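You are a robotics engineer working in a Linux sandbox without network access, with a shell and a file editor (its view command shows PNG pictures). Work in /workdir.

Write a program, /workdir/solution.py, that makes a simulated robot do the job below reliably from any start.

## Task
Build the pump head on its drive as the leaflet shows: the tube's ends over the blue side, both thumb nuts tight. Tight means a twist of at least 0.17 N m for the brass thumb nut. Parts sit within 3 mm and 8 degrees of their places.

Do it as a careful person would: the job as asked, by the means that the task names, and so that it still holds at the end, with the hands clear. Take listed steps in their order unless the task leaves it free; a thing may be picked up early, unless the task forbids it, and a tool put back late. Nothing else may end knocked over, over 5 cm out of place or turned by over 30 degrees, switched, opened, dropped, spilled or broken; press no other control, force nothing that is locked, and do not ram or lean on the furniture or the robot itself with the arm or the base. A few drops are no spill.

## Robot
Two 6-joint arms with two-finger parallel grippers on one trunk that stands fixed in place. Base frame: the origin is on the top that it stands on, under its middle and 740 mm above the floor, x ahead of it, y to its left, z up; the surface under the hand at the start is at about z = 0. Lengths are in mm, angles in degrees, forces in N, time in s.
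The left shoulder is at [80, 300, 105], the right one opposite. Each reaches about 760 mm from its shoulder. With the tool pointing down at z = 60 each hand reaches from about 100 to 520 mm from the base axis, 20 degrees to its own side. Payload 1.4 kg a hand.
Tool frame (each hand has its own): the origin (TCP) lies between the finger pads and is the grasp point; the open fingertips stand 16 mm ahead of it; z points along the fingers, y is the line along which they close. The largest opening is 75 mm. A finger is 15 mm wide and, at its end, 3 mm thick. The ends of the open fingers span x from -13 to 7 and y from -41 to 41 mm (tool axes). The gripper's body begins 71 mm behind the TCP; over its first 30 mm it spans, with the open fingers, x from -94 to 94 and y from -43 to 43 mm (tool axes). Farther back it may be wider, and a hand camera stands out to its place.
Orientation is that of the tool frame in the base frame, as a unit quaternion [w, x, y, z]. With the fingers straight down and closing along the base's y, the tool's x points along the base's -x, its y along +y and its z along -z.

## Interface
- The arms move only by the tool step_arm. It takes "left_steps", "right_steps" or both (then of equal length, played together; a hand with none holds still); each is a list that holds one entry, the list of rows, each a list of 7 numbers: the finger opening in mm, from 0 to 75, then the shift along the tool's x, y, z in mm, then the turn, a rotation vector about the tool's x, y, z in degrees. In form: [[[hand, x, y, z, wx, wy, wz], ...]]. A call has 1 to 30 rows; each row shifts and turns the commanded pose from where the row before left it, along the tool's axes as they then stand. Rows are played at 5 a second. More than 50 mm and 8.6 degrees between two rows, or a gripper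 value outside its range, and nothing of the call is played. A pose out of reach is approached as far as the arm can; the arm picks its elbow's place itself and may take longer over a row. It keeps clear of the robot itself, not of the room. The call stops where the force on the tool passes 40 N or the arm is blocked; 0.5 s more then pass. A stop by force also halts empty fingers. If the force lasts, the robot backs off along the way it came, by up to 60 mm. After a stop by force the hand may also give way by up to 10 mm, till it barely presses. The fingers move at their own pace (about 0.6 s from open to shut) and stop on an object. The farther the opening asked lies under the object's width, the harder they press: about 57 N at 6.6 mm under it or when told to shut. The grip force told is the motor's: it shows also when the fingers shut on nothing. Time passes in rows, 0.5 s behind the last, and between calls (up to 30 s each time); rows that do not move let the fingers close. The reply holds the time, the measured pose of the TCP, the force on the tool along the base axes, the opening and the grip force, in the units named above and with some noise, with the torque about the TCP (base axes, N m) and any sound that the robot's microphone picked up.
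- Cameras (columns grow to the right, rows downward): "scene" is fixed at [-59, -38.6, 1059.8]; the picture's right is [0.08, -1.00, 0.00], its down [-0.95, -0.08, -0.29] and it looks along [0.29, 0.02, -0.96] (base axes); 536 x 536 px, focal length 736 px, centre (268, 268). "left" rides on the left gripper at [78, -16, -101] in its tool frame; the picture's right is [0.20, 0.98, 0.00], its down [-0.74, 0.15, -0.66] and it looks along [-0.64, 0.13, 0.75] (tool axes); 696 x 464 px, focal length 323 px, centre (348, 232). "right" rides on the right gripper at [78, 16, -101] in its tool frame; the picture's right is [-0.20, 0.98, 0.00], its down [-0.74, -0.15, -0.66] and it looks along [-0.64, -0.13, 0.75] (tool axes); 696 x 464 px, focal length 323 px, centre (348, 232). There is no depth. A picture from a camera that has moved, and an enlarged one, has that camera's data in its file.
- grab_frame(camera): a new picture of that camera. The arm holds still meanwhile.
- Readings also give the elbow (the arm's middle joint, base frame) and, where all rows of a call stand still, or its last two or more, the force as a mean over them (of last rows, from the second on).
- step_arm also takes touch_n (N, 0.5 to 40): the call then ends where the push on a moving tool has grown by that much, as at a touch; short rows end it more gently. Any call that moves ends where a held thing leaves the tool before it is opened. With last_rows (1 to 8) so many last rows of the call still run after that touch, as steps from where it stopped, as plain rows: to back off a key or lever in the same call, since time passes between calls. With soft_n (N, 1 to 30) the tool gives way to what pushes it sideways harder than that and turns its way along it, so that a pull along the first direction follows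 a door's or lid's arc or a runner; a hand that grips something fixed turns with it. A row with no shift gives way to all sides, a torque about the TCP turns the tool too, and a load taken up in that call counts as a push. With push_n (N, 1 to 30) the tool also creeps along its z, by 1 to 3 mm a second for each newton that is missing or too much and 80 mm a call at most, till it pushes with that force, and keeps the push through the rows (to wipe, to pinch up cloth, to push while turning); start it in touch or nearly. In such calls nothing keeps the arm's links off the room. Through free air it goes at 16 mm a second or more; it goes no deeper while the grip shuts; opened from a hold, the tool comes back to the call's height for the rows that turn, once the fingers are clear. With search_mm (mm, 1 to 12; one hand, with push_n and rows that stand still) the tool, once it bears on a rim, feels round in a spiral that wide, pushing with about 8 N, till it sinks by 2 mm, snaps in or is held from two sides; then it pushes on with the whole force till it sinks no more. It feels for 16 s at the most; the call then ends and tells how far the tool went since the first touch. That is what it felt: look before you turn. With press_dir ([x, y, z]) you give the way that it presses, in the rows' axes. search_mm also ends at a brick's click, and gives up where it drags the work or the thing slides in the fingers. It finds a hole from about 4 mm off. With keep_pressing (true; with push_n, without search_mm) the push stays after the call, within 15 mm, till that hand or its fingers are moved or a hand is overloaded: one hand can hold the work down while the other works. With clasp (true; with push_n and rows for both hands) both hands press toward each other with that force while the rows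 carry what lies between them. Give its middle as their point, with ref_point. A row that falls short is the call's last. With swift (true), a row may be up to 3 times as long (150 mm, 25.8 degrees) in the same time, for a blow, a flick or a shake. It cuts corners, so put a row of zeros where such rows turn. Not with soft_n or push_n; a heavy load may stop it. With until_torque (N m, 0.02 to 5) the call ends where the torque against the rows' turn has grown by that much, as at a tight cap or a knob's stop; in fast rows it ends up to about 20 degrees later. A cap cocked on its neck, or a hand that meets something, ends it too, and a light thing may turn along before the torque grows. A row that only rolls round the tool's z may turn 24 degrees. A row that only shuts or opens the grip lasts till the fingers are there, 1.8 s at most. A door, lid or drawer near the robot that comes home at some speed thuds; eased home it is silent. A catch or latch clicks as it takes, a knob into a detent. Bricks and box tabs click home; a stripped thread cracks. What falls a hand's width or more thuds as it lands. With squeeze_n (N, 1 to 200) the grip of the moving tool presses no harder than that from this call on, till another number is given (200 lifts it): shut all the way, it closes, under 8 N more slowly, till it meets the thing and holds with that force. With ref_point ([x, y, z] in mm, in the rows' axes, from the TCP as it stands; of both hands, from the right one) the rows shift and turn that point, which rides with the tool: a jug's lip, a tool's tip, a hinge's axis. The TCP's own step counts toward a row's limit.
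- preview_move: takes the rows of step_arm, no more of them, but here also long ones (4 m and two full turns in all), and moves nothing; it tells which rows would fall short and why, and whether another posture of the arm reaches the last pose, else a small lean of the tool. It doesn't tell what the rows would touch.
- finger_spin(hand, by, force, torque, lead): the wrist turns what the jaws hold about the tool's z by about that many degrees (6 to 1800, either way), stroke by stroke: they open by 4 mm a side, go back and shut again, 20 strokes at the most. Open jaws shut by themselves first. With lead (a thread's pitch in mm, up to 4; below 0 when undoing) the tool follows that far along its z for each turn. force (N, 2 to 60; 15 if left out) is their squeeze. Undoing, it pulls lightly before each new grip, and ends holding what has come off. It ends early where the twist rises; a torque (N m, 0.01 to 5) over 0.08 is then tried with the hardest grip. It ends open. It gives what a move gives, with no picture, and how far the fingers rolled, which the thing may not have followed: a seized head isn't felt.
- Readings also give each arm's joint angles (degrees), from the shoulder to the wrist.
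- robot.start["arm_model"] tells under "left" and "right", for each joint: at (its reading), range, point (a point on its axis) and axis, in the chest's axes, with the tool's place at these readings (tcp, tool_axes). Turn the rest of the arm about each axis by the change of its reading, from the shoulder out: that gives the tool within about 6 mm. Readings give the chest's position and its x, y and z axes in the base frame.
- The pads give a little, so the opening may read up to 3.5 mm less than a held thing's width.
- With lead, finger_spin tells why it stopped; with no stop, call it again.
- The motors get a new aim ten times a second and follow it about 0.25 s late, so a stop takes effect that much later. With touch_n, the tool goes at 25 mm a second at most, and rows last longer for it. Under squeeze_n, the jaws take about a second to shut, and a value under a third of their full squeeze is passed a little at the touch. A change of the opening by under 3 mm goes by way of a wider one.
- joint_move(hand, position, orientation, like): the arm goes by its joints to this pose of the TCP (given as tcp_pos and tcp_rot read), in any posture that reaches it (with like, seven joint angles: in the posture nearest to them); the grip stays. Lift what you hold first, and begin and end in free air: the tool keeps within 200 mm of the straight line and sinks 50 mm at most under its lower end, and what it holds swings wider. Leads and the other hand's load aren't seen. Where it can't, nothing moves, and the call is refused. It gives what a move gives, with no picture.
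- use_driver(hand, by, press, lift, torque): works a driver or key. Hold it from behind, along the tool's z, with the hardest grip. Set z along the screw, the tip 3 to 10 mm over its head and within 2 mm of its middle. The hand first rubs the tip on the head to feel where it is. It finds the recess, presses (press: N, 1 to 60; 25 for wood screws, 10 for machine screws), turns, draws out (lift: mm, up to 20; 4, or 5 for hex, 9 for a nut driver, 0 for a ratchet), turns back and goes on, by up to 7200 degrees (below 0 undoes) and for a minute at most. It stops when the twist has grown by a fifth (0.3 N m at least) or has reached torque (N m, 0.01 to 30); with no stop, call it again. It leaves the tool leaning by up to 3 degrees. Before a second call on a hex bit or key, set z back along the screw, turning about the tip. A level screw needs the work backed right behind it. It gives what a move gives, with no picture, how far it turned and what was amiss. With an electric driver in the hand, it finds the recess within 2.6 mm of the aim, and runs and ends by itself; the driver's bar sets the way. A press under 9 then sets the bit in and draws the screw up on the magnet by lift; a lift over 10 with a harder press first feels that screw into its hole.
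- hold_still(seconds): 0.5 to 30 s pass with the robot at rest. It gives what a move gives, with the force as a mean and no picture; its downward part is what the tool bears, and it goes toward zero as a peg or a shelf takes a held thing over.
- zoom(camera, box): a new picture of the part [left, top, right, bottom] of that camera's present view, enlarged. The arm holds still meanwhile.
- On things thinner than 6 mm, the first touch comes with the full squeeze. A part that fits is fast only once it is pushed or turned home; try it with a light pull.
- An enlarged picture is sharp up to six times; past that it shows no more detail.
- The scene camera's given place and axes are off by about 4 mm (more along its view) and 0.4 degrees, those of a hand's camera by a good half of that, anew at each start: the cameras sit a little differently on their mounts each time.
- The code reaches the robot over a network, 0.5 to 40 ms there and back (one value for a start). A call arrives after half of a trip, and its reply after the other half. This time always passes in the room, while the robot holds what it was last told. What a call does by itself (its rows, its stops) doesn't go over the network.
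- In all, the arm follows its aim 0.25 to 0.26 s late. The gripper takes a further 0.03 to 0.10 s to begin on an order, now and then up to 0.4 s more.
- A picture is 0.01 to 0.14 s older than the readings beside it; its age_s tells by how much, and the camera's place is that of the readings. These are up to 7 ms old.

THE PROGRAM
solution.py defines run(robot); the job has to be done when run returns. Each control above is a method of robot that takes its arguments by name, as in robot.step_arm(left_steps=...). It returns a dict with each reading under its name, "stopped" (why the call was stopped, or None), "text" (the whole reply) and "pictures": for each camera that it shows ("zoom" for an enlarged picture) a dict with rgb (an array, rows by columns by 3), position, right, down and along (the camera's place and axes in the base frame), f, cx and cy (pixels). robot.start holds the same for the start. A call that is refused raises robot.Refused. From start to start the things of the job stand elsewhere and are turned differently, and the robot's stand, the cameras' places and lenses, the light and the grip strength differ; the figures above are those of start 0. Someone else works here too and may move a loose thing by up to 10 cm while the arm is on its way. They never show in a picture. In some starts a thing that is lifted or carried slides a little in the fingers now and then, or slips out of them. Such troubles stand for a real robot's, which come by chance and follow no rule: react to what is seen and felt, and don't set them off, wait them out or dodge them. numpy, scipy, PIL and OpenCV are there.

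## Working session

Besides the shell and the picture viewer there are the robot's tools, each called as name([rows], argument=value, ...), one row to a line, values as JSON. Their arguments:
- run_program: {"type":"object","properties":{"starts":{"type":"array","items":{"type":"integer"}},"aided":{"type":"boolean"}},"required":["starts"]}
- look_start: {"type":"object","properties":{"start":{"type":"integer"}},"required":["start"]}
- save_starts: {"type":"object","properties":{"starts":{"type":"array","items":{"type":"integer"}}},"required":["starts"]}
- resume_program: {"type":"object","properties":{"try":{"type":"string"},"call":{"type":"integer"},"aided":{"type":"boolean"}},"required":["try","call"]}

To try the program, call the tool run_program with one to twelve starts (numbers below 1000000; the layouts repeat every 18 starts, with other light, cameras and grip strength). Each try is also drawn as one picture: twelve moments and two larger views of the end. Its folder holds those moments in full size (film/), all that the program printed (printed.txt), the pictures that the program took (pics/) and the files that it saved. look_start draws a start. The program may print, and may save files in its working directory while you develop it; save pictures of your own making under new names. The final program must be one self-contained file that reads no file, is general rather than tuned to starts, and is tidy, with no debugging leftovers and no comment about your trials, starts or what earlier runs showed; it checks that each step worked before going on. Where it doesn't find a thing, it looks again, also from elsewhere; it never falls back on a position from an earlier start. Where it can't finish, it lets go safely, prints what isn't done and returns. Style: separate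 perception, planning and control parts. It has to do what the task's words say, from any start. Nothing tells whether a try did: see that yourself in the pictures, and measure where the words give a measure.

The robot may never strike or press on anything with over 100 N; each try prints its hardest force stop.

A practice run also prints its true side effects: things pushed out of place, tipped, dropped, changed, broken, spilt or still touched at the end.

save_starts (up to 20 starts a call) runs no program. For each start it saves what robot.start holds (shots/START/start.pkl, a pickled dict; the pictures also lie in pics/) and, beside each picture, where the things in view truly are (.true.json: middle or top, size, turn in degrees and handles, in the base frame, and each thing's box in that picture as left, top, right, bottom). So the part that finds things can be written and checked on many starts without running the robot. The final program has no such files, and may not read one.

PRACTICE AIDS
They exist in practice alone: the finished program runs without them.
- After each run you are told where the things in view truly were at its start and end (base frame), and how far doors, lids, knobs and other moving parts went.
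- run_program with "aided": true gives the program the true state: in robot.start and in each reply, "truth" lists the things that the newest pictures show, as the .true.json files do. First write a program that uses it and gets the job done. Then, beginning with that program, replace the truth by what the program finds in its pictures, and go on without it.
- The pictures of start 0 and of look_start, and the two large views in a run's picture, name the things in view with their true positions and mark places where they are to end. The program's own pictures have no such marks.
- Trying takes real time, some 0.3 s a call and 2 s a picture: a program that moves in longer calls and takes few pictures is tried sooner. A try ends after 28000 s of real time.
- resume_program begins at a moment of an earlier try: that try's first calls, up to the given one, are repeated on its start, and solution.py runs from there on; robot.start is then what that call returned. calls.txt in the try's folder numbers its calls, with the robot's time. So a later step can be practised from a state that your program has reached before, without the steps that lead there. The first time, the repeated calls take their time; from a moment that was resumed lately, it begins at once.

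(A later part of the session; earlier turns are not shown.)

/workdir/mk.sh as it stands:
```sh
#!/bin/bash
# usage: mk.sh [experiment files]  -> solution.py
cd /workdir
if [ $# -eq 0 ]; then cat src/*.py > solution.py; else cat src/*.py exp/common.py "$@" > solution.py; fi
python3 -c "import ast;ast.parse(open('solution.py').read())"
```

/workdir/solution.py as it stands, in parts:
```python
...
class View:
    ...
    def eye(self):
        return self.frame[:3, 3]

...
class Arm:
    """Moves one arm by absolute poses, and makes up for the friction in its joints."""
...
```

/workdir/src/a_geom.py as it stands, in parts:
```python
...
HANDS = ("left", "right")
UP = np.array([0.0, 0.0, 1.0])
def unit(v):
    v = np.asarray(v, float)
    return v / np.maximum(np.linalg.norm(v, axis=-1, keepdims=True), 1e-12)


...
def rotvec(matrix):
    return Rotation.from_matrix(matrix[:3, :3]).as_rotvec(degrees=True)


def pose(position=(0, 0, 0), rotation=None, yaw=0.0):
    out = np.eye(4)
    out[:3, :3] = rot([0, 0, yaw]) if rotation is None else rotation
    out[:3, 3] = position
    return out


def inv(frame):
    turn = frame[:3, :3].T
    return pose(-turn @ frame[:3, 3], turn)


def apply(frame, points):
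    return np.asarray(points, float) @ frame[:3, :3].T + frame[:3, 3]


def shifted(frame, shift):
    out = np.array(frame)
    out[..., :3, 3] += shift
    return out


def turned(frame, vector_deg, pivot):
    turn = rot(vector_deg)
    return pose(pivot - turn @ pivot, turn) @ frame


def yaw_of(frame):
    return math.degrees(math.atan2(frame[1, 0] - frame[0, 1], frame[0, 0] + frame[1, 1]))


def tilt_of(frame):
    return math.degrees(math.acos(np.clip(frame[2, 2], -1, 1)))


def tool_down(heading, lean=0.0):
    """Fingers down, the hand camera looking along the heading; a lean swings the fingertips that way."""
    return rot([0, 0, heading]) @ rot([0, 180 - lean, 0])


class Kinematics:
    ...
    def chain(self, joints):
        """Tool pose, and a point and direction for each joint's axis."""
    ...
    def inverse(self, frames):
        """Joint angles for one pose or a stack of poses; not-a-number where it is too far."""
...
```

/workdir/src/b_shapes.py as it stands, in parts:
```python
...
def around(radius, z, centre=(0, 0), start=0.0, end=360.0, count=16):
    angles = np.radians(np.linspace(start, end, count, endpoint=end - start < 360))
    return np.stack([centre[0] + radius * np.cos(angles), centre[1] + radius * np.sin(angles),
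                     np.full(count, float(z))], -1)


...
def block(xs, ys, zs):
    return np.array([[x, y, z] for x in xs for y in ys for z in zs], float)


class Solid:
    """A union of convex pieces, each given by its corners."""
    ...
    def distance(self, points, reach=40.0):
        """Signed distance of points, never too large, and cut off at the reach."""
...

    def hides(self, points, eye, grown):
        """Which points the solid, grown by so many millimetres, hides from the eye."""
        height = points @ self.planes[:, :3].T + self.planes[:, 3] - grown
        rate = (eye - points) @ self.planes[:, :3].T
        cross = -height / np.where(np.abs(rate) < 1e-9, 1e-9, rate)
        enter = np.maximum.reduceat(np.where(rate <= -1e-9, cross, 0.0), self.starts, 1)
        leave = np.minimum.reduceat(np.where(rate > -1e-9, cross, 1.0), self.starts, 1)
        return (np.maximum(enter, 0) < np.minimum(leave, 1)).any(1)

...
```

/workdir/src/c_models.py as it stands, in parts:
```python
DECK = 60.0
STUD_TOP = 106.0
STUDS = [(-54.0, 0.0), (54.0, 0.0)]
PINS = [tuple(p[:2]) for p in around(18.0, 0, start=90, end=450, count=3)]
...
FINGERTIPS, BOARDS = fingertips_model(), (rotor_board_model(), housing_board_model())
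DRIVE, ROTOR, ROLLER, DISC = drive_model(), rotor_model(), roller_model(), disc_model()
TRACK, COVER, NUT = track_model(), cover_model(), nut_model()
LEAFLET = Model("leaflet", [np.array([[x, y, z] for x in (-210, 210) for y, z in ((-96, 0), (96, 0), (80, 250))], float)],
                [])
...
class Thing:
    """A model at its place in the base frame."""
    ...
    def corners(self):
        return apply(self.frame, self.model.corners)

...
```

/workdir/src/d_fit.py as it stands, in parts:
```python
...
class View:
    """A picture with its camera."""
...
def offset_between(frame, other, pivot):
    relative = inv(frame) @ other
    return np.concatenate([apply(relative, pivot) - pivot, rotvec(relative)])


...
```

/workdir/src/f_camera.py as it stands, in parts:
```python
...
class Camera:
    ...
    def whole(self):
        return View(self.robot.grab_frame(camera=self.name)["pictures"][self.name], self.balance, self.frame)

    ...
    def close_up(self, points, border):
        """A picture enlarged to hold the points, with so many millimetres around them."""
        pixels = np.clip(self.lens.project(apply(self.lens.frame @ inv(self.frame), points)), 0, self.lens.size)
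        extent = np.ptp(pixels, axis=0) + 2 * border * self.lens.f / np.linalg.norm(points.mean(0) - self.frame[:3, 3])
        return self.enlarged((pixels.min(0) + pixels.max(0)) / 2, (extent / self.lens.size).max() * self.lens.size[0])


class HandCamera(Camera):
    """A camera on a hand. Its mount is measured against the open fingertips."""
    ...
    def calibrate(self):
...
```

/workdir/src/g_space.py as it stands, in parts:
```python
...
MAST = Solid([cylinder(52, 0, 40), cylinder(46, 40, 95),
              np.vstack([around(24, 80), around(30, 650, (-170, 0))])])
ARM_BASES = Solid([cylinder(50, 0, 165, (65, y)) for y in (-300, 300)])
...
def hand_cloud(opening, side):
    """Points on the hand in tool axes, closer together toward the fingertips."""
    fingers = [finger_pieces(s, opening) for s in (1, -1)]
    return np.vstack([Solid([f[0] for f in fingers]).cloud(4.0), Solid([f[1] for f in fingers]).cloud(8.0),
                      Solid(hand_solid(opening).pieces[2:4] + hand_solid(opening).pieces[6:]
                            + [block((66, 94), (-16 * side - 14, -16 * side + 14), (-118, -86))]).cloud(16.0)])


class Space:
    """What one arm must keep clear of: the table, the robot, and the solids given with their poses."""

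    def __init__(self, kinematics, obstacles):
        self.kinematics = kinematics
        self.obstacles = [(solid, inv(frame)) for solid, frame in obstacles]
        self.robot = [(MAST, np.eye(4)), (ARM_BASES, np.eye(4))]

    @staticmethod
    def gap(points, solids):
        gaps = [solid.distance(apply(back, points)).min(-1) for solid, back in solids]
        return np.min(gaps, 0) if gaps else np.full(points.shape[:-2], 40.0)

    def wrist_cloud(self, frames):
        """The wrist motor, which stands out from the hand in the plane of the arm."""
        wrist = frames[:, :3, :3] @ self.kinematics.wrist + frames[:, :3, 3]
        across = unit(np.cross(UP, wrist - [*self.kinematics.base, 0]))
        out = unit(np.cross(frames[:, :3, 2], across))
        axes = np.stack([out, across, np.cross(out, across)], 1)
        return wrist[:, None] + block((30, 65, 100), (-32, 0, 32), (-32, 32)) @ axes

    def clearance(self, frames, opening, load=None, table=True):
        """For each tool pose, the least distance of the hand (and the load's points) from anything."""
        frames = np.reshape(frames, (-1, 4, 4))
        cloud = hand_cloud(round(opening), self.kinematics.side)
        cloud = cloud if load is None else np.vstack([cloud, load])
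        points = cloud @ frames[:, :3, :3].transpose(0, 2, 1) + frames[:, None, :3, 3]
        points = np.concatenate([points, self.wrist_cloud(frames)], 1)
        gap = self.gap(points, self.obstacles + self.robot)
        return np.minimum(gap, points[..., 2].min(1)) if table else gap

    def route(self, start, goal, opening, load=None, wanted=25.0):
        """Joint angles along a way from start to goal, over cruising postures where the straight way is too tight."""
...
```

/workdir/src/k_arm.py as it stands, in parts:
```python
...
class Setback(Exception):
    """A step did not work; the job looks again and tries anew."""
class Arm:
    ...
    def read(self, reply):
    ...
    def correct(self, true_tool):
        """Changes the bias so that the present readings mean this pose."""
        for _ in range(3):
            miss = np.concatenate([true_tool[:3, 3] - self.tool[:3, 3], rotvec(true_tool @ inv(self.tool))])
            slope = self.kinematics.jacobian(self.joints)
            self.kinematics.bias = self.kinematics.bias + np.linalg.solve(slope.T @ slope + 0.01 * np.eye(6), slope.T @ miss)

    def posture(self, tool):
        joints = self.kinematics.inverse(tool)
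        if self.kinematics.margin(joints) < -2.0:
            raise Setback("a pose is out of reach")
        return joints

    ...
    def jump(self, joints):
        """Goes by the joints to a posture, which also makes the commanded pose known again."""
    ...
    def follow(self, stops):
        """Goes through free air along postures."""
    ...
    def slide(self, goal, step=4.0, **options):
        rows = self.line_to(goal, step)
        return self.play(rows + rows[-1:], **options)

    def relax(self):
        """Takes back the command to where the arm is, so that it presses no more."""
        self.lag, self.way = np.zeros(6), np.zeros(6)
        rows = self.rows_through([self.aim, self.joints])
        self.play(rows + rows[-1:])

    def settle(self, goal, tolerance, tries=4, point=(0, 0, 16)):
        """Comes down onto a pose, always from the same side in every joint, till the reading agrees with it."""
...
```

```bash
cd /workdir; python3 - <<'EOF'
p='/workdir/src/b_shapes.py';s=open(p).read()
s=s.replace('''    def hides(self''','''    def gaps(self, points, reach):
        """For each piece, the distance of the nearest point, cut off at the reach."""
        near = points[((points > self.low - reach) & (points < self.high + reach)).all(-1)]
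        heights = near @ self.planes[:, :3].T + self.planes[:, 3]
        return np.maximum.reduceat(heights, self.starts, 1).min(0, initial=reach)

    def hides(self''')
open(p,'w').write(s)
p='/workdir/src/g_space.py';s=open(p).read()
s=s.replace('''    def clearance(self, frames, opening, load=None, table=True):
        """For each tool pose, the least distance of the hand (and the load's points) from anything."""
        frames = np.reshape(frames, (-1, 4, 4))
        cloud = hand_cloud(round(opening), self.kinematics.side)
        cloud = cloud if load is None else np.vstack([cloud, load])
        points = cloud @ frames[:, :3, :3].transpose(0, 2, 1) + frames[:, None, :3, 3]
        points = np.concatenate([points, self.wrist_cloud(frames)], 1)
        gap = self.gap(points, self.obstacles + self.robot)
        return np.minimum(gap, points[..., 2].min(1)) if table else gap
''','''    def points(self, frames, opening, load=None):
        frames = np.reshape(frames, (-1, 4, 4))
        cloud = hand_cloud(round(opening), self.kinematics.side)
        cloud = cloud if load is None else np.vstack([cloud, load])
        points = cloud @ frames[:, :3, :3].transpose(0, 2, 1) + frames[:, None, :3, 3]
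        return np.concatenate([points, self.wrist_cloud(frames)], 1)

    def clearance(self, frames, opening, load=None):
        """For each tool pose, the least distance of the hand (and the load's points) from anything."""
        points = self.points(frames, opening, load)
        gaps = [solid.distance(apply(back, points)).min(-1) for solid, back in self.obstacles]
        return np.min(gaps + [points[..., 2].min(1)], 0)

    def crowding(self, frame, opening, rise, floor):
        """A cost for coming down onto a tool pose, which grows with everything that the hand passes closely."""
        points = self.points([shifted(frame, UP * z) for z in (0, rise / 2, rise)], opening).reshape(-1, 3)
        gaps = np.concatenate([solid.gaps(apply(back, points), 14.0) for solid, back in self.obstacles]
                              + [[min(points[:, 2].min() - floor, 14.0)]])
        return ((14 - gaps) ** 3 / 1000).sum() + 10 * np.maximum(0.5 - gaps, 0).max()

    def hidden(self, points, eye):
        """The share of the points that the obstacles hide from the eye."""
        return np.any([solid.hides(apply(back, points), apply(back, eye), -1.0) for solid, back in self.obstacles], 0).mean()
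''').replace('''        self.obstacles = [(solid, inv(frame)) for solid, frame in obstacles]
        self.robot = [(MAST, np.eye(4)), (ARM_BASES, np.eye(4))]

    @staticmethod
    def gap(points, solids):
        gaps = [solid.distance(apply(back, points)).min(-1) for solid, back in solids]
        return np.min(gaps, 0) if gaps else np.full(points.shape[:-2], 40.0)
''','''        self.obstacles = [(solid, inv(frame)) for solid, frame in obstacles] + [(MAST, np.eye(4)), (ARM_BASES, np.eye(4))]
''').replace('''class Space:''','''def arm_solid(kinematics, joints):
    tool, points, _ = kinematics.chain(joints)
    around_joint = block((-45, 45), (-45, 45), (-45, 45))
    links = [np.vstack([a + around_joint, b + around_joint]) for a, b in zip(points[1:4], points[2:5])]
    return Solid(links + [apply(tool, block((-98, 94), (-64, 64), (-170, -50))), apply(tool, block((-52, 7), (-58, 58), (-50, 16)))])


def eased(kinematics, tool, margin=3.0, radius=0.0):
    """A tool pose leaned outward just enough to come within reach, and raised by what a load of that radius dips."""
    tips = apply(tool, [0, 0, 16])
    axis = np.cross(unit([*(tips[:2] - kinematics.base), 0]), UP)
    for lean in range(70):
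        leaned = shifted(turned(tool, axis * lean, tips), UP * radius * math.sin(math.radians(lean)))
        if kinematics.margin(kinematics.inverse(leaned)) >= margin:
            return leaned
    return tool


class Space:''')
open(p,'w').write(s)
EOF
cat > src/h_plan.py <<'EOF'


# ---------------------------------------------------------------- planning: grasps and seats

class Grip:
    """How a kind of part is held: the width between the fingers, and the height of their tips on the part."""

    def __init__(self, width, tips, leans, spots=None, lean_cost=0.1, let_go=4.0, drop=0.0):
        self.width, self.tips, self.drop = width, tips, drop
        self.opening, self.let_go = min(width + 14, 75.0), width + 2 * let_go
        spots = spots or [((0, 0), heading) for heading in range(0, 360, 10)]
        self.grasps = np.array([self.grasp(spot, heading, lean) for spot, heading in spots for lean in leans])
        self.costs = np.array([lean_cost * abs(lean) for _ in spots for lean in leans])

    def grasp(self, spot, heading, lean):
        turn = tool_down(heading, lean)
        dip = min((turn @ [x, 0, 4])[2] for x in (-4.5, 7))
        return pose(np.array([*spot, self.tips - dip]) - turn @ [0, 0, 12], turn)


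LEANS = (0, 5, -5, 10, -10, 15, 20, 25)
TRACK_WALL = [(around(38.5, 0, start=angle, end=angle, count=1)[0, :2], angle + side)
              for angle in range(40, 141, 10) for side in (-90, 90)]
GRIPS = {ROTOR: Grip(50, 1.5, LEANS), ROLLER: Grip(18.5, 4.0, LEANS), DISC: Grip(50, 1.2, LEANS),
         TRACK: Grip(12, 25.0, LEANS, TRACK_WALL, drop=8.0), COVER: Grip(20, 10.0, LEANS),
         NUT: Grip(24.5, 4.5, LEANS, lean_cost=1.0)}


class Seat:
    """Where a part belongs on the thing that carries it; the entry is how far above that it first touches."""

    def __init__(self, model, carrier, offset, entry):
        self.model, self.carrier, self.offset, self.entry = model, carrier, offset, entry
        self.turns = np.arange(0, 360, model.period if model.period > 20 else 15)

    def frame(self, turn=0.0):
        return self.carrier.frame @ pose(self.offset, yaw=turn)


def reach_cost(kinematics, tools, rise):
    """A cost for working at tool poses and so far above them: infinite out of reach, small well inside it."""
    joints = kinematics.inverse(tools)
    margin = np.minimum(kinematics.margin(joints), kinematics.margin(kinematics.inverse(shifted(tools, UP * rise))))
    cost = np.maximum(9 - margin, 0) ** 2 / 25 + np.abs(joints[..., 5]) / 200
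    return np.where(margin > 2.0, cost, np.inf)


class Planner:
    """Chooses how one arm takes a part, and how it then brings it to its seat."""

    def __init__(self, space, eye, part):
        self.space, self.kinematics, self.eye = space, space.kinematics, eye
        self.part, self.grip = part, GRIPS[part.model]

    def pick_cost(self, tool):
        part = self.part
        seen = apply(part.frame, part.model.cloud[::3])
        hidden = self.space.hidden(seen, apply(shifted(tool, UP * 30), self.eye))
        return self.space.crowding(tool, self.grip.opening, 40, part.corners[:, 2].min()) + 12 * hidden

    def seat_cost(self, tool, seat):
        return self.space.crowding(shifted(tool, UP * self.grip.drop), self.grip.let_go, max(seat.entry + 8, 20), 0.0)

    def choose(self, seat=None, near=None):
        """The cheapest grasp as (cost, grasp); near is a tool pose that it should stay close to."""
        picks = self.part.frame @ self.grip.grasps
        costs = (self.grip.costs + reach_cost(self.kinematics, picks, 15))[:, None]
        if near is not None:
            costs = costs + np.linalg.norm(picks[:, :3, :3] - near[:3, :3], axis=(1, 2))[:, None] * 2
        if seat is not None:
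            places = np.array([seat.frame(turn) @ self.grip.grasps for turn in seat.turns]).swapaxes(0, 1)
            costs = costs + reach_cost(self.kinematics, places, seat.entry + 6)
        at_pick, at_seat, best = {}, {}, (np.inf, None)
        for i, j in zip(*np.unravel_index(np.argsort(costs, None), costs.shape)):
            least = min(at_pick.values(), default=0), min(at_seat.values(), default=0)
            if costs[i, j] + (sum(least) if len(at_pick) > 12 else 0) >= best[0]:
                break
            if i not in at_pick:
                at_pick[i] = self.pick_cost(picks[i])
            cost = costs[i, j] + at_pick[i]
            if seat is not None and cost + least[1] < best[0]:
                key = tuple(np.round(places[i, j, :3].ravel() * ([8, 8, 8, 0.3] * 3)))
                if key not in at_seat:
                    at_seat[key] = self.seat_cost(places[i, j], seat)
                cost += at_seat[key]
            elif seat is not None:
                continue
            if cost < best[0]:
                best = cost, self.grip.grasps[i]
        return best

    def turn_for(self, seat, hold):
        """The best of the seat's turns for the part as it lies in the hand, or None."""
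        tools = np.array([seat.frame(turn) @ inv(hold) for turn in seat.turns])
        costs = [cost + self.seat_cost(tool, seat) if cost < np.inf else cost
                 for tool, cost in zip(tools, reach_cost(self.kinematics, tools, seat.entry + 5))]
        return seat.turns[np.argmin(costs)] if min(costs) < np.inf else None
EOF
cat > src/m_worker.py <<'EOF'


# ---------------------------------------------------------------- control: an arm with its camera

class Bench:
    """What is known to be on the table."""

    def __init__(self):
        self.things = []

    def all(self, model):
        return [thing for thing in self.things if thing.model is model]

    @property
    def drive(self):
        return self.all(DRIVE)[0]

    def near(self, point, distance, *without):
        return [thing for thing in self.things if thing not in without
                and thing.model.solid.distance(apply(inv(thing.frame), point[None]), distance)[0] < distance]

    def screens(self, thing, *without):
        """The things that may hide a part of this one."""
        return [(other.model.solid, other.frame, 0.3) for other in self.near(thing.middle, thing.model.radius + 70, thing, *without)
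                if other.model is not COVER and other.corners[:, 2].max() > thing.frame[2, 3] + 2]


class Worker:
    """One arm with its camera: looks at things, takes them and puts them in place."""

    PARKED = np.array([-8.0, -28.0, 100.0, 82.0, 90.0, 0.0])

    def __init__(self, robot, hand, bench):
        self.arm = Arm(robot, hand)
        self.camera = HandCamera(robot, self.arm)
        self.bench, self.other = bench, None
        self.held, self.hold = None, None
        self.drive_bias = None

    def space(self, *without):
        obstacles = [(thing.model.solid, thing.frame) for thing in self.bench.things if thing not in (self.held, *without)]
        other = self.other.arm
        return Space(self.arm.kinematics, obstacles + [(arm_solid(other.kinematics, other.joints), np.eye(4))])

    def planner(self, part):
        return Planner(self.space(part), self.camera.mount[:3, 3], part)

    @property
    def load(self):
        return None if self.held is None else apply(self.hold, self.held.model.cloud)

    def screens(self, thing):
        if self.held is not None:
            self.held.frame = self.arm.tool @ self.hold
        return [self.arm.screen] + self.bench.screens(thing)

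    def travel(self, joints, opening=None):
        width = self.arm.width if opening is None else max(opening, self.arm.width)
        lack, stops = self.space().route(self.arm.joints, joints, width, self.load)
        if lack > 12:
            raise Setback("there is no free way")
        self.arm.opening = self.arm.opening if opening is None else opening
        self.arm.follow(stops[1:])

    def hover(self, tool, heights, wanted, opening=None):
        """Goes to the lowest of the heights over a tool pose at which the hand is clear of everything."""
        space, radius = self.space(), 10.0 if self.held is None else self.held.model.radius
        for height in heights:
            above = eased(self.arm.kinematics, shifted(tool, UP * height), radius=radius)
            if space.clearance(above, opening or self.arm.width, self.load)[0] >= wanted:
                break
        self.travel(self.arm.posture(above), opening)

    def park(self):
        if np.abs(self.arm.joints - self.PARKED).max() > 5:
            self.travel(self.PARKED)

    def rise(self, height):
        radius = 0.0 if self.held is None else self.held.model.radius
        self.arm.slide(eased(self.arm.kinematics, shifted(self.arm.tool, UP * height), radius=radius), 8.0)

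    def register(self, thing, fit):
        """Takes a thing to be where it is known to be, and corrects the arm by where its camera saw it."""
        self.arm.correct(thing.frame @ inv(fit.frame) @ self.arm.tool)

    def see_drive(self, reach):
        drive = self.bench.drive
        view = self.camera.close_up(apply(drive.frame, block((-75, 75), (-60, 60), (DECK, STUD_TOP))), reach)
        screens, spread = self.screens(drive), [10, 10, 10, 5, 5, 5]
        fit = refine([view], DRIVE, drive.frame, spread, 3.0, screens) if reach <= 4 else None
        if fit is None or fit.score < 0.6:
            fit = match(view, DRIVE, drive.frame, max(reach, 12), spread, screens, (-4, 0, 4), (-14, -7, 0, 7, 14))
        if fit.score < 0.5:
            raise Setback("the drive is not where it was")
        self.register(drive, fit)
        self.drive_bias = self.arm.kinematics.bias

    def meet_drive(self):
        """Looks at the drive from high above, to learn the arm's bias there."""
        centre = apply(self.bench.drive.frame, UP * STUD_TOP)
        out = centre[:2] - self.arm.kinematics.base
        self.hover(pose(centre + UP * 16, tool_down(math.degrees(math.atan2(out[1], out[0])))), (45,), 0, 75.0)
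        self.see_drive(35)
        self.camera.calibrate()
        self.see_drive(4)

    def see_loose(self, part):
        """Finds a loose part from above it, and the things around it in the same picture."""
        model, view = part.model, self.camera.whole()
        turns = {ROTOR: range(0, 120, 12), DISC: range(0, 120, 15), NUT: (0, 9), ROLLER: (0,)}.get(model, (-5, 0, 5))
        rough = match(view, model, part.frame, 28, [10, 10, 10, 8, 8, 10], self.screens(part), turns, (-12, -4, 4, 12))
        view_near = self.camera.close_up(apply(rough.frame, model.corners), 6)
        fit = max((refine([view_near], model, rough.frame @ pose(yaw=turn), [10, 10, 10, 8, 8, 10], 2.5, self.screens(part))
                   for turn in ((0, 4.5, 9, 13.5) if model is NUT else (0,))), key=lambda fit: fit.score)
        if fit.score < 0.55:
            raise Setback(f"the {model.name} is not where it was")
        shift = part.middle - apply(fit.frame, UP * model.height / 2)
        self.arm.correct(shifted(self.arm.tool, shift))
        part.frame, view.frame = shifted(fit.frame, shift), self.camera.frame
        for thing in self.bench.near(part.middle, 100, part):
            if thing.model.edges and not thing.mounted and thing.model is not DRIVE:
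                fit = match(view, thing.model, thing.frame, 12, [6, 6, 2, 2, 2, 3], self.screens(thing))
                if fit.score > 0.6 and fit.count > 30:
                    thing.frame = fit.frame

    def see_near(self, thing, spread, view=None):
        view = view or self.camera.close_up(thing.corners, 6)
        return refine([view], thing.model, thing.frame, spread, 2.5, self.screens(thing))

    def see_held(self, view=None):
        """Measures how the part lies in the hand."""
        part, spread = self.held, [4, 4, 4, 4, 4, 5]
        screens = self.screens(part)
        view = view or self.camera.close_up(part.corners, 6)
        fit = self.see_near(part, spread, view)
        if fit.score < 0.7:
            turns = (0, 4.5, 9, 13.5) if part.model is NUT else (0,)
            fit = max(fit, match(view, part.model, part.frame, 8, spread, screens, turns, (-5, 0, 5)), key=lambda f: f.score)
        if fit.score < 0.5 or self.arm.width < GRIPS[part.model].width - 6:
            raise Setback(f"the {part.model.name} is not in the hand as it should be")
        part.frame, self.hold = fit.frame, inv(self.arm.tool) @ fit.frame

    def pick(self, part, seat=None):
        arm, grip = self.arm, GRIPS[part.model]
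        top, near = part.model.height - grip.tips, None
        for _ in range(3):
            cost, grasp = self.planner(part).choose(seat, near)
            if grasp is None:
                raise Setback(f"the {part.model.name} cannot be grasped")
            if near is not None and np.linalg.norm(rotvec(inv(near) @ part.frame @ grasp)) < 25:
                break
            self.hover(part.frame @ grasp, top + np.array([26, 40, 60, 80, 110]), 20, grip.opening)
            near = part.frame @ grasp
            self.see_loose(part)
        ahead = UP * min(top + 4, 14)
        arm.slide(shifted(part.frame @ grasp, ahead + UP * 6), 8.0)
        arm.settle(shifted(part.frame @ grasp, ahead), 1.5, 1)
        fit = self.see_near(part, [4, 4, 4, 3, 3, 4])
        if fit.score < 0.55:
            raise Setback(f"the {part.model.name} is not where it was")
        part.frame = fit.frame
        arm.settle(shifted(part.frame @ grasp, ahead), 1.0, 3)
        arm.slide(part.frame @ grasp)
        arm.grip(0.0)
        self.held, self.hold = part, inv(grasp)
        self.rise(30)
        self.see_held()

    def release(self):
        arm, part = self.arm, self.held
        part.frame = arm.tool @ self.hold
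        arm.relax()
        arm.grip(GRIPS[part.model].let_go)
        self.held = None
        self.rise(max(part.corners[:, 2].max() - apply(arm.tool, [0, 0, 16])[2], 0) + 25)

    def see_work(self, seat, reach=4):
        """Measures the drive, the part in the hand and what will carry it; gives the part's pose in its seat."""
        self.see_drive(reach)
        carrier = seat.carrier
        if carrier.model is ROTOR:
            self.held.frame = self.arm.tool @ self.hold
            view = self.camera.close_up(np.vstack([self.held.corners, carrier.corners]), 4)
            self.see_held(view)
            fit = self.see_near(carrier, [0.5, 0.5, 0.1, 0.1, 0.1, 3], view)
            if fit.score > 0.5:
                carrier.frame = fit.frame
        else:
            self.see_held()
        return inv(seat.frame()) @ self.held.frame

    def insert(self, seat):
        """Brings the held part over its seat and down onto it."""
        arm, part, grip = self.arm, self.held, GRIPS[seat.model]
        arm.kinematics.bias = self.drive_bias
        turn = self.planner(part).turn_for(seat, self.hold)
        if turn is None:
            raise Setback(f"the {part.model.name} cannot be brought to its seat as it is held")

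        def tool_at(height):
            return shifted(seat.frame(turn), UP * height) @ inv(self.hold)

        def tips():
            return apply(self.hold, around(min(part.model.radius, 54), 0, count=4) * (part.model.period > 20))

        self.hover(tool_at(STUD_TOP - seat.frame()[2, 3]), (20, 35), 15)
        self.see_work(seat, 15)
        arm.slide(eased(arm.kinematics, tool_at(seat.entry + 10), 0.0, part.model.radius), 8.0)
        for _ in range(5):
            arm.settle(tool_at(seat.entry + 4), 1.0, 2, tips())
            self.see_work(seat)
            arm.settle(tool_at(seat.entry + 4), 0.5, 5, tips())
            arm.slide(tool_at(max(seat.entry - 9, grip.drop - 2)), 2.5)
            place = self.see_work(seat)
            if place[2, 3] < seat.entry - 3:
                break
            self.rise(8)
        else:
            raise Setback(f"the {part.model.name} does not go onto its seat")
        if place[2, 3] > grip.drop + 1:
            arm.slide(tool_at(grip.drop - 1.5), 3.0)
            self.see_work(seat)
        part.mounted = True
        self.release()
        part.frame = seat.frame(turn)
        self.see_drive(4)
        fit = self.see_near(part, [2, 2, 3, 3, 3, 4])
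        part.frame = fit.frame
        return inv(seat.frame(turn)) @ fit.frame
EOF
cat > exp/common.py <<'EOF'
import pickle,time
np.set_printoptions(precision=2,suppress=True,linewidth=200)
def quat(R):
    q=Rotation.from_matrix(R).as_quat();return [float(q[3]),*map(float,q[:3])]
def tcp(r,h):
    q=r[h+'_tcp_rot'];return pose(r[h+'_tcp_pos'],Rotation.from_quat([*q[1:],q[0]]).as_matrix())
def desc(T): return f"[{T[0,3]:.1f} {T[1,3]:.1f} {T[2,3]:.1f}] y{yaw_of(T):.1f} t{tilt_of(T):.1f}"
MODELS={'spare pump drive':DRIVE,'pump rotor':ROTOR,'pump roller':ROLLER,'roller keeper disc':DISC,'tube track':TRACK,'pump head cover':COVER,'brass thumb nut':NUT,'pump leaflet':LEAFLET,'rotor parts board':BOARDS[0],'pump housing board':BOARDS[1]}
def true_things(truth):
    out=[]
    for t in truth:
        m=MODELS.get(t['name'])
        if m is None: continue
        T=pose(np.array(t['centre'])-[0,0,t['size'][2]/2],yaw=t['yaw'])
        if m is TRACK: T=T@pose([0,7,0])
        if m is LEAFLET: T[2,3]=0
        out.append(Thing(m,T))
    return out
EOF
cat > exp/trace.py <<'EOF'
# tracing wrappers, development only
LOG=[];PICS=[0];CALLS=[0];DEPTH=[0];T0=time.process_time()
def say(*a): print(f"{CALLS[0]:4d}"+"  "*DEPTH[0],*a)
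class Spy:
    def __init__(s,r): s.r=r;s.start=r.start;s.Refused=r.Refused
    def __getattr__(s,n):
        def f(**k):
            r=getattr(s.r,n)(**k);CALLS[0]+=1
            if r.get('stopped'): say('!! stopped',n,r['stopped'])
            if n=='finger_spin' or any(w in r.get('text','') for w in ('sound','heard','short')): say('>>',n,[l for l in r['text'].split('\n') if not l.startswith(('left_','right_','chest'))])
            for p in r.get('pictures',{}).values(): p['call']=CALLS[0]
            return r
        return f
_vi=View.__init__
def _init(s,picture,*a,**k): _vi(s,picture,*a,**k);s.call=picture.get('call',0);s.balance=a[0] if a else 1
View.__init__=_init
def _logfit(views,model,frame,screens,fit,kind):
    v=views[0]
    say(f"  {kind} {model.name} s{fit.score:.2f} n{fit.count} pic{v.call} moved",offset_between(frame,fit.frame,UP*model.height/2).round(1))
    LOG.append(dict(call=v.call,model=model.name,cam=v.frame.copy(),balance=v.balance,guess=frame,frame=fit.frame,score=fit.score,screens=[(s.pieces,f,g) for s,f,g in screens]))
_refine,_match=refine,match;INNER=[0]
def refine(views,model,frame,spread,reach,screens=(),*a,**k):
    fit=_refine(views,model,frame,spread,reach,screens,*a,**k)
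    if not INNER[0]: _logfit(views,model,frame,screens,fit,'refine')
    return fit
def match(view,model,guess,reach,spread,screens=(),*a,**k):
    INNER[0]+=1
    try: fit=_match(view,model,guess,reach,spread,screens,*a,**k)
    finally: INNER[0]-=1
    if not INNER[0]: _logfit([view],model,guess,screens,fit,'match')
    return fit
def show(x):
    if isinstance(x,Thing): return x.model.name+desc(x.frame)
    if isinstance(x,np.ndarray) and x.shape==(4,4): return desc(x)
    if isinstance(x,(tuple,list)): return '('+' '.join(map(show,x))+')'
    if isinstance(x,Seat): return f'seat{np.round(x.offset)}'
    if isinstance(x,Model): return x.name
    if isinstance(x,Worker): return x.arm.hand
    if isinstance(x,float): return f'{x:.2f}'
    return str(x) if isinstance(x,(int,str,np.ndarray,type(None),bool)) else type(x).__name__
def trace(cls,name,after=None,before=True):
    if not hasattr(cls,name): return
    f=getattr(cls,name)
    def g(s,*a,**k):
        who=s.arm.hand[0] if hasattr(s,'arm') else s.hand[0] if hasattr(s,'hand') else ''
        if before: say(who,name,show(a));DEPTH[0]+=1
        try: r=f(s,*a,**k)
        except Setback as e: say('SETBACK in',name,e);raise
        finally: DEPTH[0]-=before
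        if after: say(who,name,'->',after(s,r,*a))
        return r
    setattr(cls,name,g)
for n in ('pick','release','meet_drive','put_down','tighten','stand_up','press'): trace(Worker,n)
trace(Worker,'insert',lambda s,r,*a:show(r))
trace(Worker,'see_work',lambda s,r,*a:show(r)+f" lag {s.arm.aim-s.arm.joints} F {s.arm.reply[s.arm.hand+'_wrist_force']}",False)
trace(Worker,'see_held',lambda s,r,*a:f"hold {s.hold[:3,3]} axis {s.hold[:3,2]*57.3} width {s.arm.width}",False)
trace(Worker,'register',lambda s,r,*a:f"bias {s.arm.kinematics.bias}",False)
trace(Worker,'travel',lambda s,r,*a:f"q {s.arm.joints.round()} at {s.arm.tool[:3,3].round()}",False)
trace(Arm,'settle',lambda s,r,*a:f"miss {s.tool[:3,3]-a[0][:3,3]} rot {rotvec(s.tool@inv(a[0]))}",False)
trace(Planner,'choose',lambda s,r,*a:f"{s.kinematics.side} {r[0]:.1f} "+('' if r[1] is None else f"lean {np.degrees(np.arcsin(r[1][2,0]))*-1:.0f} cpu {time.process_time()-T0:.0f}"),False)
def dump(): pickle.dump(LOG,open('fits.pkl','wb'));say('cpu',round(time.process_time()-T0))
EOF
cat > exp/e5.py <<'EOF'
def run(robot):
    robot=Spy(robot)
    bench=Bench();bench.things=true_things(robot.start['truth'])
    L,R=W=[Worker(robot,h,bench) for h in HANDS];L.other,R.other=R,L
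    try:
        for w in W: w.arm.jump(w.PARKED)
        L.meet_drive()
        def mount(part,seat):
            costs=[w.planner(part).choose(seat)[0] for w in W];w=W[int(np.argmin(costs))]
            w.other.park()
            if w.drive_bias is None: w.meet_drive()
            w.pick(part,seat);w.insert(seat)
        drive=bench.drive;rotor=bench.all(ROTOR)[0]
        mount(rotor,Seat(ROTOR,drive,(0,0,DECK),8))
        for part,pin in zip(bench.all(ROLLER),PINS): mount(part,Seat(ROLLER,rotor,(*pin,8),23))
        mount(bench.all(DISC)[0],Seat(DISC,rotor,(0,0,24),7))
        mount(bench.all(TRACK)[0],Seat(TRACK,drive,(0,0,DECK),46))
        mount(bench.all(COVER)[0],Seat(COVER,drive,(0,0,94),12))
    except Setback as e: print('END',e)
    finally: dump()
EOF
./mk.sh exp/trace.py exp/e5.py
cat > tmp/t2.py <<'EOF'
exec(open('tmp/dev.py').read())
class R: pass
for s in range(18):
    r=R();r.start=pickle.load(open(f'shots/{s}/start.pkl','rb'))
    tr={}
    for c in ['scene','left','right']:
        for t in json.load(open(f'shots/{s}/pics/000_{c}.true.json'))['things']: tr[t['name'],tuple(t['centre'])]=t
    bench=Bench();bench.things=true_things(tr.values())
    W=[Worker(r,h,bench) for h in HANDS];W[0].other,W[1].other=W[1],W[0]
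    for w in W: w.arm.joints=w.PARKED
    drive=bench.drive;rotor=bench.all(ROTOR)[0];out=[];t0=time.time()
    jobs=[(rotor,Seat(ROTOR,drive,(0,0,DECK),8))]+[(p,Seat(ROLLER,rotor,(*pin,8),23)) for p,pin in zip(bench.all(ROLLER),PINS)]+[(bench.all(DISC)[0],Seat(DISC,rotor,(0,0,24),7)),(bench.all(TRACK)[0],Seat(TRACK,drive,(0,0,DECK),46)),(bench.all(COVER)[0],Seat(COVER,drive,(0,0,94),12))]+[(p,Seat(NUT,drive,(*st,99),7)) for p,st in zip(bench.all(NUT),STUDS)]
    for p,seat in jobs:
        c=[w.planner(p).choose(seat) for w in W];k=int(np.argmin([x[0] for x in c]))
        out.append(f"{p.model.name[:3]} {'LR'[k]}{c[k][0]:.0f}"+(f"/{-np.degrees(np.arcsin(c[k][1][2,0])):.0f}" if c[k][1] is not None else ''))
        p.frame=seat.frame()
    print(s,' | '.join(out),round(time.time()-t0))
EOF
python3 tmp/t2.py
```

```text
0 rot L7/0 | rol L4/0 | rol L6/0 | rol L4/0 | dis L4/0 | tra L4/15 | cov R1/10 | nut L3/0 | nut R4/0 1
1 rot L4/0 | rol R3/0 | rol L5/0 | rol L5/10 | dis L5/0 | tra R3/5 | cov R1/5 | nut R3/0 | nut R2/0 0
2 rot L4/0 | rol L3/0 | rol L5/0 | rol L5/0 | dis L4/0 | tra L5/-10 | cov L4/0 | nut Linf | nut R29/25 0
3 rot L7/0 | rol L3/0 | rol L4/0 | rol L6/0 | dis L4/0 | tra R5/20 | cov L1/5 | nut R24/20 | nut R5/0 0
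4 rot R5/0 | rol L66/15 | rol R4/0 | rol L6/-10 | dis R4/0 | tra R3/0 | cov R0/0 | nut R2/0 | nut R2/0 1
5 rot L5/0 | rol L4/0 | rol L3/0 | dis L3/0 | tra R5/-10 | cov R2/15 | nut R3/0 | nut R14/-10 0
6 rot L4/0 | rol L3/0 | rol L10/0 | rol L6/0 | dis L4/0 | tra R4/15 | cov R2/10 | nut L2/0 | nut L2/0 0
7 rot L5/0 | rol L2/0 | rol L7/0 | rol L7/0 | dis L5/0 | tra Linf | cov Linf | nut L3/0 | nut L2/0 0
8 rot R6/0 | rol L5/20 | rol L6/20 | rol L6/15 | dis R5/0 | tra R3/0 | cov R1/0 | nut R2/0 | nut R2/0 0
9 rot L5/0 | rol L3/5 | rol R3/0 | rol R6/0 | dis L5/0 | tra R3/0 | cov R1/0 | nut R3/0 0
10 rot L6/10 | rol L4/15 | rol L4/10 | rol R6/25 | dis L5/10 | tra Linf | cov Linf | nut L6/0 | nut L14/-10 0
11 rot L20/0 | rol L3/0 | rol R3/0 | rol L7/0 | dis L4/0 | tra R4/0 | cov R1/0 | nut R3/0 | nut R3/0 0
12 rot L20/0 | rol L4/0 | rol L6/0 | rol L5/10 | dis L5/0 | tra Linf | cov L2/-10 | nut L3/0 | nut R28/25 0
13 rot L4/0 | rol L3/0 | rol L8/0 | rol L6/0 | dis L4/0 | tra L4/5 | cov L2/20 | nut L3/0 | nut L2/0 0
14 rot R5/0 | rol R5/0 | rol R5/0 | rol L6/20 | dis R5/0 | tra R3/0 | cov R0/0 | nut R3/0 | nut R2/0 0
15 rot L6/0 | rol L4/0 | rol R3/0 | rol L8/0 | dis L4/0 | tra R4/0 | cov R1/0 | nut R2/0 | nut R2/0 0
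16 rot R5/-5 | rol R4/0 | rol Linf | rol R5/0 | dis R5/0 | tra R3/0 | cov R0/0 | nut R2/0 | nut R4/0 0
17 rot R9/-5 | rol R4/0 | rol R3/0 | rol R7/0 | dis R4/0 | tra R3/0 | cov R0/0 | nut R2/0 | nut R3/0 0
```

run_program(starts=[6,15], aided=true)

```text
start 6: the program ran to its end; ended at 85 s after 74 calls; force stops 0; side effects: pump roller is still touched; picture: runs/012_start6/film.png
truly, at the start (base frame, mm): spare pump drive middle [169.0, 106.0, 53.0], turned -172.0 degrees; pump rotor middle [474.0, 327.0, 16.0], turned -71.0 degrees; pump roller middle [205.0, 213.0, 8.0], turned 141.0 degrees; pump roller middle [450.0, 250.0, 8.0], turned -178.0 degrees; pump roller middle [443.0, 99.0, 8.0], turned 34.0 degrees; roller keeper disc middle [351.0, 281.0, 18.0], turned -117.0 degrees; tube track middle [299.0, -230.0, 23.0], turned 175.0 degrees; pump head cover middle [211.0, -355.0, 12.0], turned -159.0 degrees; brass thumb nut middle [333.0, 172.0, 8.0], turned 130.0 degrees; brass thumb nut middle [364.0, 70.0, 8.0], turned -145.0 degrees; rotor parts board middle [325.0, 332.0, 8.0], turned -97.0 degrees; pump housing board middle [323.0, -196.0, 8.0], turned -93.0 degrees; white spill cloth middle [339.0, 558.0, 18.0], its own corners [[412.0, 577.0, 3.0], [294.0, 517.0, 3.0], [215.0, 623.0, 3.0], [455.0, 621.0, 3.0]], 45% lying open; yellow spill cloth middle [526.0, 534.0, 21.0], its own corners [[548.0, 569.0, 3.0], [513.0, 638.0, 14.0], [442.0, 504.0, 3.0], [577.0, 412.0, 3.0]], 36% lying open; pump leaflet middle [619.0, 97.0, 133.0], turned -89.0 degrees
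truly, at the end (base frame, mm): spare pump drive middle [169.0, 106.0, 53.0], turned -172.0 degrees; pump rotor middle [169.0, 106.0, 74.0], turned -50.0 degrees; pump roller middle [183.0, 118.0, 74.0], turned 174.0 degrees; pump roller middle [450.0, 250.0, 8.0], turned -178.0 degrees; pump roller middle [443.0, 99.0, 8.0], turned 34.0 degrees; roller keeper disc middle [351.0, 281.0, 18.0], turned -117.0 degrees; tube track middle [299.0, -230.0, 23.0], turned 175.0 degrees; pump head cover middle [211.0, -355.0, 12.0], turned -159.0 degrees; brass thumb nut middle [333.0, 172.0, 8.0], turned 130.0 degrees; brass thumb nut middle [364.0, 70.0, 8.0], turned -145.0 degrees; rotor parts board middle [325.0, 332.0, 8.0], turned -97.0 degrees; pump housing board middle [323.0, -196.0, 8.0], turned -93.0 degrees; pump leaflet middle [620.0, 97.0, 133.0], turned -90.0 degrees
(seat[ 0. 18.  8.])
  61   l travel -> q [ 45. -15. 113.  82.  89. 107.] at [186. 116. 149.]
  62     match drive s0.89 n330 pic62 moved [-0.1  1.  -0.8  0.2 -0.   0.1]
  62   l register -> bias [ 0.13  0.08 -0.45  0.63  1.62  1.74]
  63     refine roller s0.62 n99 pic63 moved [-0.   0.   0.   0.1 -0.1  0. ]
  63     match roller s0.62 n100 pic63 moved [-0.  -0.2 -0.3  0.1 -0.2  0. ]
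  63   l see_held -> hold [-0.92 -0.37 20.42] axis [  0.01   0.02 -57.3 ] width 17.8
  63     refine rotor s0.88 n249 pic63 moved [-0. -0.  0.  0. -0. -0.]
  63   l see_work -> [3.1 3.4 61.6] y-135.0 t1.0 lag [ 0.4   0.18  0.46  0.53 -0.38  0.36] F [0.6, 0.4, 0.0]
  66   l settle -> miss [ 0.49  0.23 -0.08] rot [-0.02 -0.1  -0.01]
  67     refine drive s0.92 n315 pic67 moved [-0.5  0.6  0.1 -0.1  0.1  0. ]
  67   l register -> bias [ 0.03 -0.1  -0.29  0.64  1.53  1.63]
  68     refine roller s0.66 n98 pic68 moved [ 0.   0.4  0.5 -0.1  0.2  0. ]
  68     match roller s0.68 n98 pic68 moved [ 0.   0.4  0.6 -0.1  0.3 -0. ]
  68   l see_held -> hold [-0.55 -0.53 19.86] axis [  0.18   0.24 -57.3 ] width 17.8
  68     refine rotor s0.93 n216 pic68 moved [-0.  -0.   0.   0.  -0.  -0.1]
  68   l see_work -> [-0.3 0.2 27.4] y-134.9 t0.3 lag [ 0.45 -0.59  0.62 -0.67  0.24  0.5 ] F [1.0, -1.1, 1.0]
  68   l settle -> miss [-0.08  0.4   0.39] rot [-0.04 -0.29  0.07]
  70     refine drive s0.92 n322 pic70 moved [-0.3 -0.1  0.   0.1  0.1  0.1]
  70   l register -> bias [ 0.09  0.06 -0.39  0.74  1.5   1.63]
  71     refine roller s0.58 n98 pic71 moved [ 0.   0.   0.   0.1 -0.1  0. ]
  71     match roller s0.58 n99 pic71 moved [ 0.  -0.2 -0.3  0.1 -0.1  0. ]
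  71   l see_held -> hold [-0.68 -0.45 20.12] axis [  0.04   0.15 -57.3 ] width 17.8
  71     refine rotor s0.84 n188 pic71 moved [-0.5  0.9  0.   0.  -0.   1.2]
  71   l see_work -> [1.4 -1.6 15.7] y-136.2 t0.5 lag [ 0.12  0.02  0.62 -0.6   0.09  0.19] F [1.1, -0.2, 0.4]
  73     refine drive s0.94 n303 pic73 moved [-0.6  0.1  0.1  0.  -0.   0.1]
  73   l register -> bias [ 0.24 -0.01 -0.34  0.75  1.54  1.66]
  74     refine roller s0.49 n81 pic74 moved [ 0.   0.1  0.1 -0.1 -0.  -0. ]
  74     match roller s0.33 n69 pic74 moved [  0.1   2.8 -10.2   0.2   1.    0. ]
  74   SETBACK in see_held the roller is not in the hand as it should be
  74   SETBACK in see_work the roller is not in the hand as it should be
  74   SETBACK in insert the roller is not in the hand as it should be
END the roller is not in the hand as it should be
  74 cpu 5

start 15: the program ran to its end; ended at 73 s after 65 calls; force stops 0; side effects: pump roller is still touched; picture: runs/012_start15/film.png
truly, at the start (base frame, mm): spare pump drive middle [202.0, -26.0, 53.0], turned 149.0 degrees; pump rotor middle [442.0, 77.0, 16.0], turned 171.0 degrees; pump roller middle [373.0, 303.0, 14.0], turned -121.0 degrees; pump roller middle [209.0, 111.0, 8.0], turned 108.0 degrees; pump roller middle [376.0, 359.0, 8.0], turned 101.0 degrees; roller keeper disc middle [367.0, 169.0, 18.0], turned -110.0 degrees; tube track middle [267.0, -294.0, 23.0], turned -88.0 degrees; pump head cover middle [390.0, -381.0, 20.0], turned -95.0 degrees; brass thumb nut middle [367.0, 21.0, 8.0], turned -155.0 degrees; brass thumb nut middle [394.0, -62.0, 8.0], turned 8.0 degrees; pump housing board middle [328.0, -291.0, 8.0], turned -88.0 degrees; rotor parts board middle [335.0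, 217.0, 8.0], turned -90.0 degrees; white spill cloth middle [339.0, 458.0, 18.0], its own corners [[412.0, 477.0, 3.0], [294.0, 417.0, 3.0], [215.0, 523.0, 3.0], [455.0, 521.0, 3.0]], 45% lying open; yellow spill cloth middle [526.0, 434.0, 21.0], its own corners [[548.0, 469.0, 3.0], [513.0, 538.0, 14.0], [442.0, 404.0, 3.0], [577.0, 312.0, 3.0]], 36% lying open; pump leaflet middle [609.0, -19.0, 133.0], turned -86.0 degrees
truly, at the end (base frame, mm): spare pump drive middle [202.0, -26.0, 53.0], turned 149.0 degrees; pump rotor middle [203.0, -27.0, 74.0], turned -91.0 degrees; pump roller middle [221.0, -26.0, 84.0], turned -150.0 degrees; pump roller middle [209.0, 111.0, 8.0], turned 108.0 degrees; pump roller middle [376.0, 359.0, 8.0], turned 101.0 degrees; tube track middle [267.0, -294.0, 23.0], turned -88.0 degrees; pump head cover middle [390.0, -381.0, 20.0], turned -95.0 degrees; brass thumb nut middle [394.0, -62.0, 8.0], turned 8.0 degrees; pump housing board middle [328.0, -291.0, 8.0], turned -88.0 degrees; rotor parts board middle [335.0, 217.0, 8.0], turned -90.0 degrees; pump leaflet middle [609.0, -19.0, 133.0], turned -86.0 degrees
h roller s0.93 n140 pic41 moved [-0.4 -0.  -0.5  0.8  0.  -0. ]
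  42     match rotor board s0.85 n67 pic41 moved [ 0.2 -1.8 -0.4 -0.3 -0.2 -0.1]
  42    choose -> 1.0 5.4 lean 0 cpu 4
  44   l settle -> miss [-1.61 -0.6  -1.21] rot [-0.09  0.43 -0.33]
  45     refine roller s0.93 n174 pic45 moved [ 0.3  0.4 -0.1 -0.1  0.1 -0. ]
  47   l settle -> miss [-0.28  0.42  1.05] rot [-0.05  0.07 -0.11]
  51     refine roller s0.80 n95 pic51 moved [-1.   0.6  0.5  0.2  0.1 -0. ]
  51   l see_held -> hold [-1.07 -0.42 19.46] axis [  0.18   0.2  -57.3 ] width 17.4
  51 l insert (seat[ 0. 18.  8.])
  52   l travel -> q [54. 20. 76. 85. 86. 73.] at [220. -25. 153.]
  53     match drive s0.81 n338 pic53 moved [ 0.4  1.1 -0.3  0.3 -0.5  0.2]
  53   l register -> bias [ 3.14 -0.11 -0.65 -2.06  3.64  2.72]
  54     refine roller s0.49 n95 pic54 moved [-0.1 -0.  -0.2  0.1 -0.  -0. ]
  54     match roller s0.50 n94 pic54 moved [-0.5 -0.1 -0.7  0.  -0.1  0. ]
  54   l see_held -> hold [-1.5  -0.29 20.14] axis [  0.09   0.26 -57.3 ] width 17.4
  54     refine rotor s0.90 n252 pic54 moved [-0.  -0.2 -0.  -0.   0.  -0. ]
  54   l see_work -> [-1.9 2.0 65.5] y-60.5 t3.1 lag [ 0.25  0.59  0.81 -0.63 -0.03  0.56] F [0.4, -1.5, 1.7]
  57   l settle -> miss [-0.23  0.01 -0.42] rot [ 0.18 -0.    0.22]
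  58     refine drive s0.91 n356 pic58 moved [ 0.8  2.1  0.9 -0.   0.1 -0.2]
  58   l register -> bias [ 2.73 -0.06 -0.49 -2.15  3.56  2.48]
  59     refine roller s0.59 n95 pic59 moved [ 0.4  0.1  0.6  0.1  0.  -0. ]
  59     match roller s0.63 n95 pic59 moved [ 0.8  0.1  1.2  0.2  0.1 -0. ]
  59   l see_held -> hold [-0.75 -0.55 18.95] axis [  0.25   0.47 -57.3 ] width 17.4
  59     refine rotor s0.93 n219 pic59 moved [ 0.   0.  -0.   0.   0.  -0.1]
  59   l see_work -> [-1.0 1.0 26.9] y-59.5 t0.1 lag [ 0.32 -0.97  0.86 -0.6   0.23  0.3 ] F [1.2, -0.8, 0.9]
  62   l settle -> miss [-0.3   0.11  0.44] rot [-0.05  0.13  0.03]
  64     refine drive s0.93 n302 pic64 moved [-1.  -1.1 -0.2  0.   0.1  0.1]
  64   l register -> bias [ 2.93  0.05 -0.67 -1.94  3.51  2.54]
  65     refine roller s0.45 n95 pic65 moved [-0.2 -0.  -0.3 -0.1 -0.2 -0. ]
  65     match roller s0.47 n95 pic65 moved [-0.4 -0.  -0.7 -0.1 -0.3  0. ]
  65   SETBACK in see_held the roller is not in the hand as it should be
  65   SETBACK in see_work the roller is not in the hand as it should be
  65   SETBACK in insert the roller is not in the hand as it should be
END the roller is not in the hand as it should be
  65 cpu 5
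```

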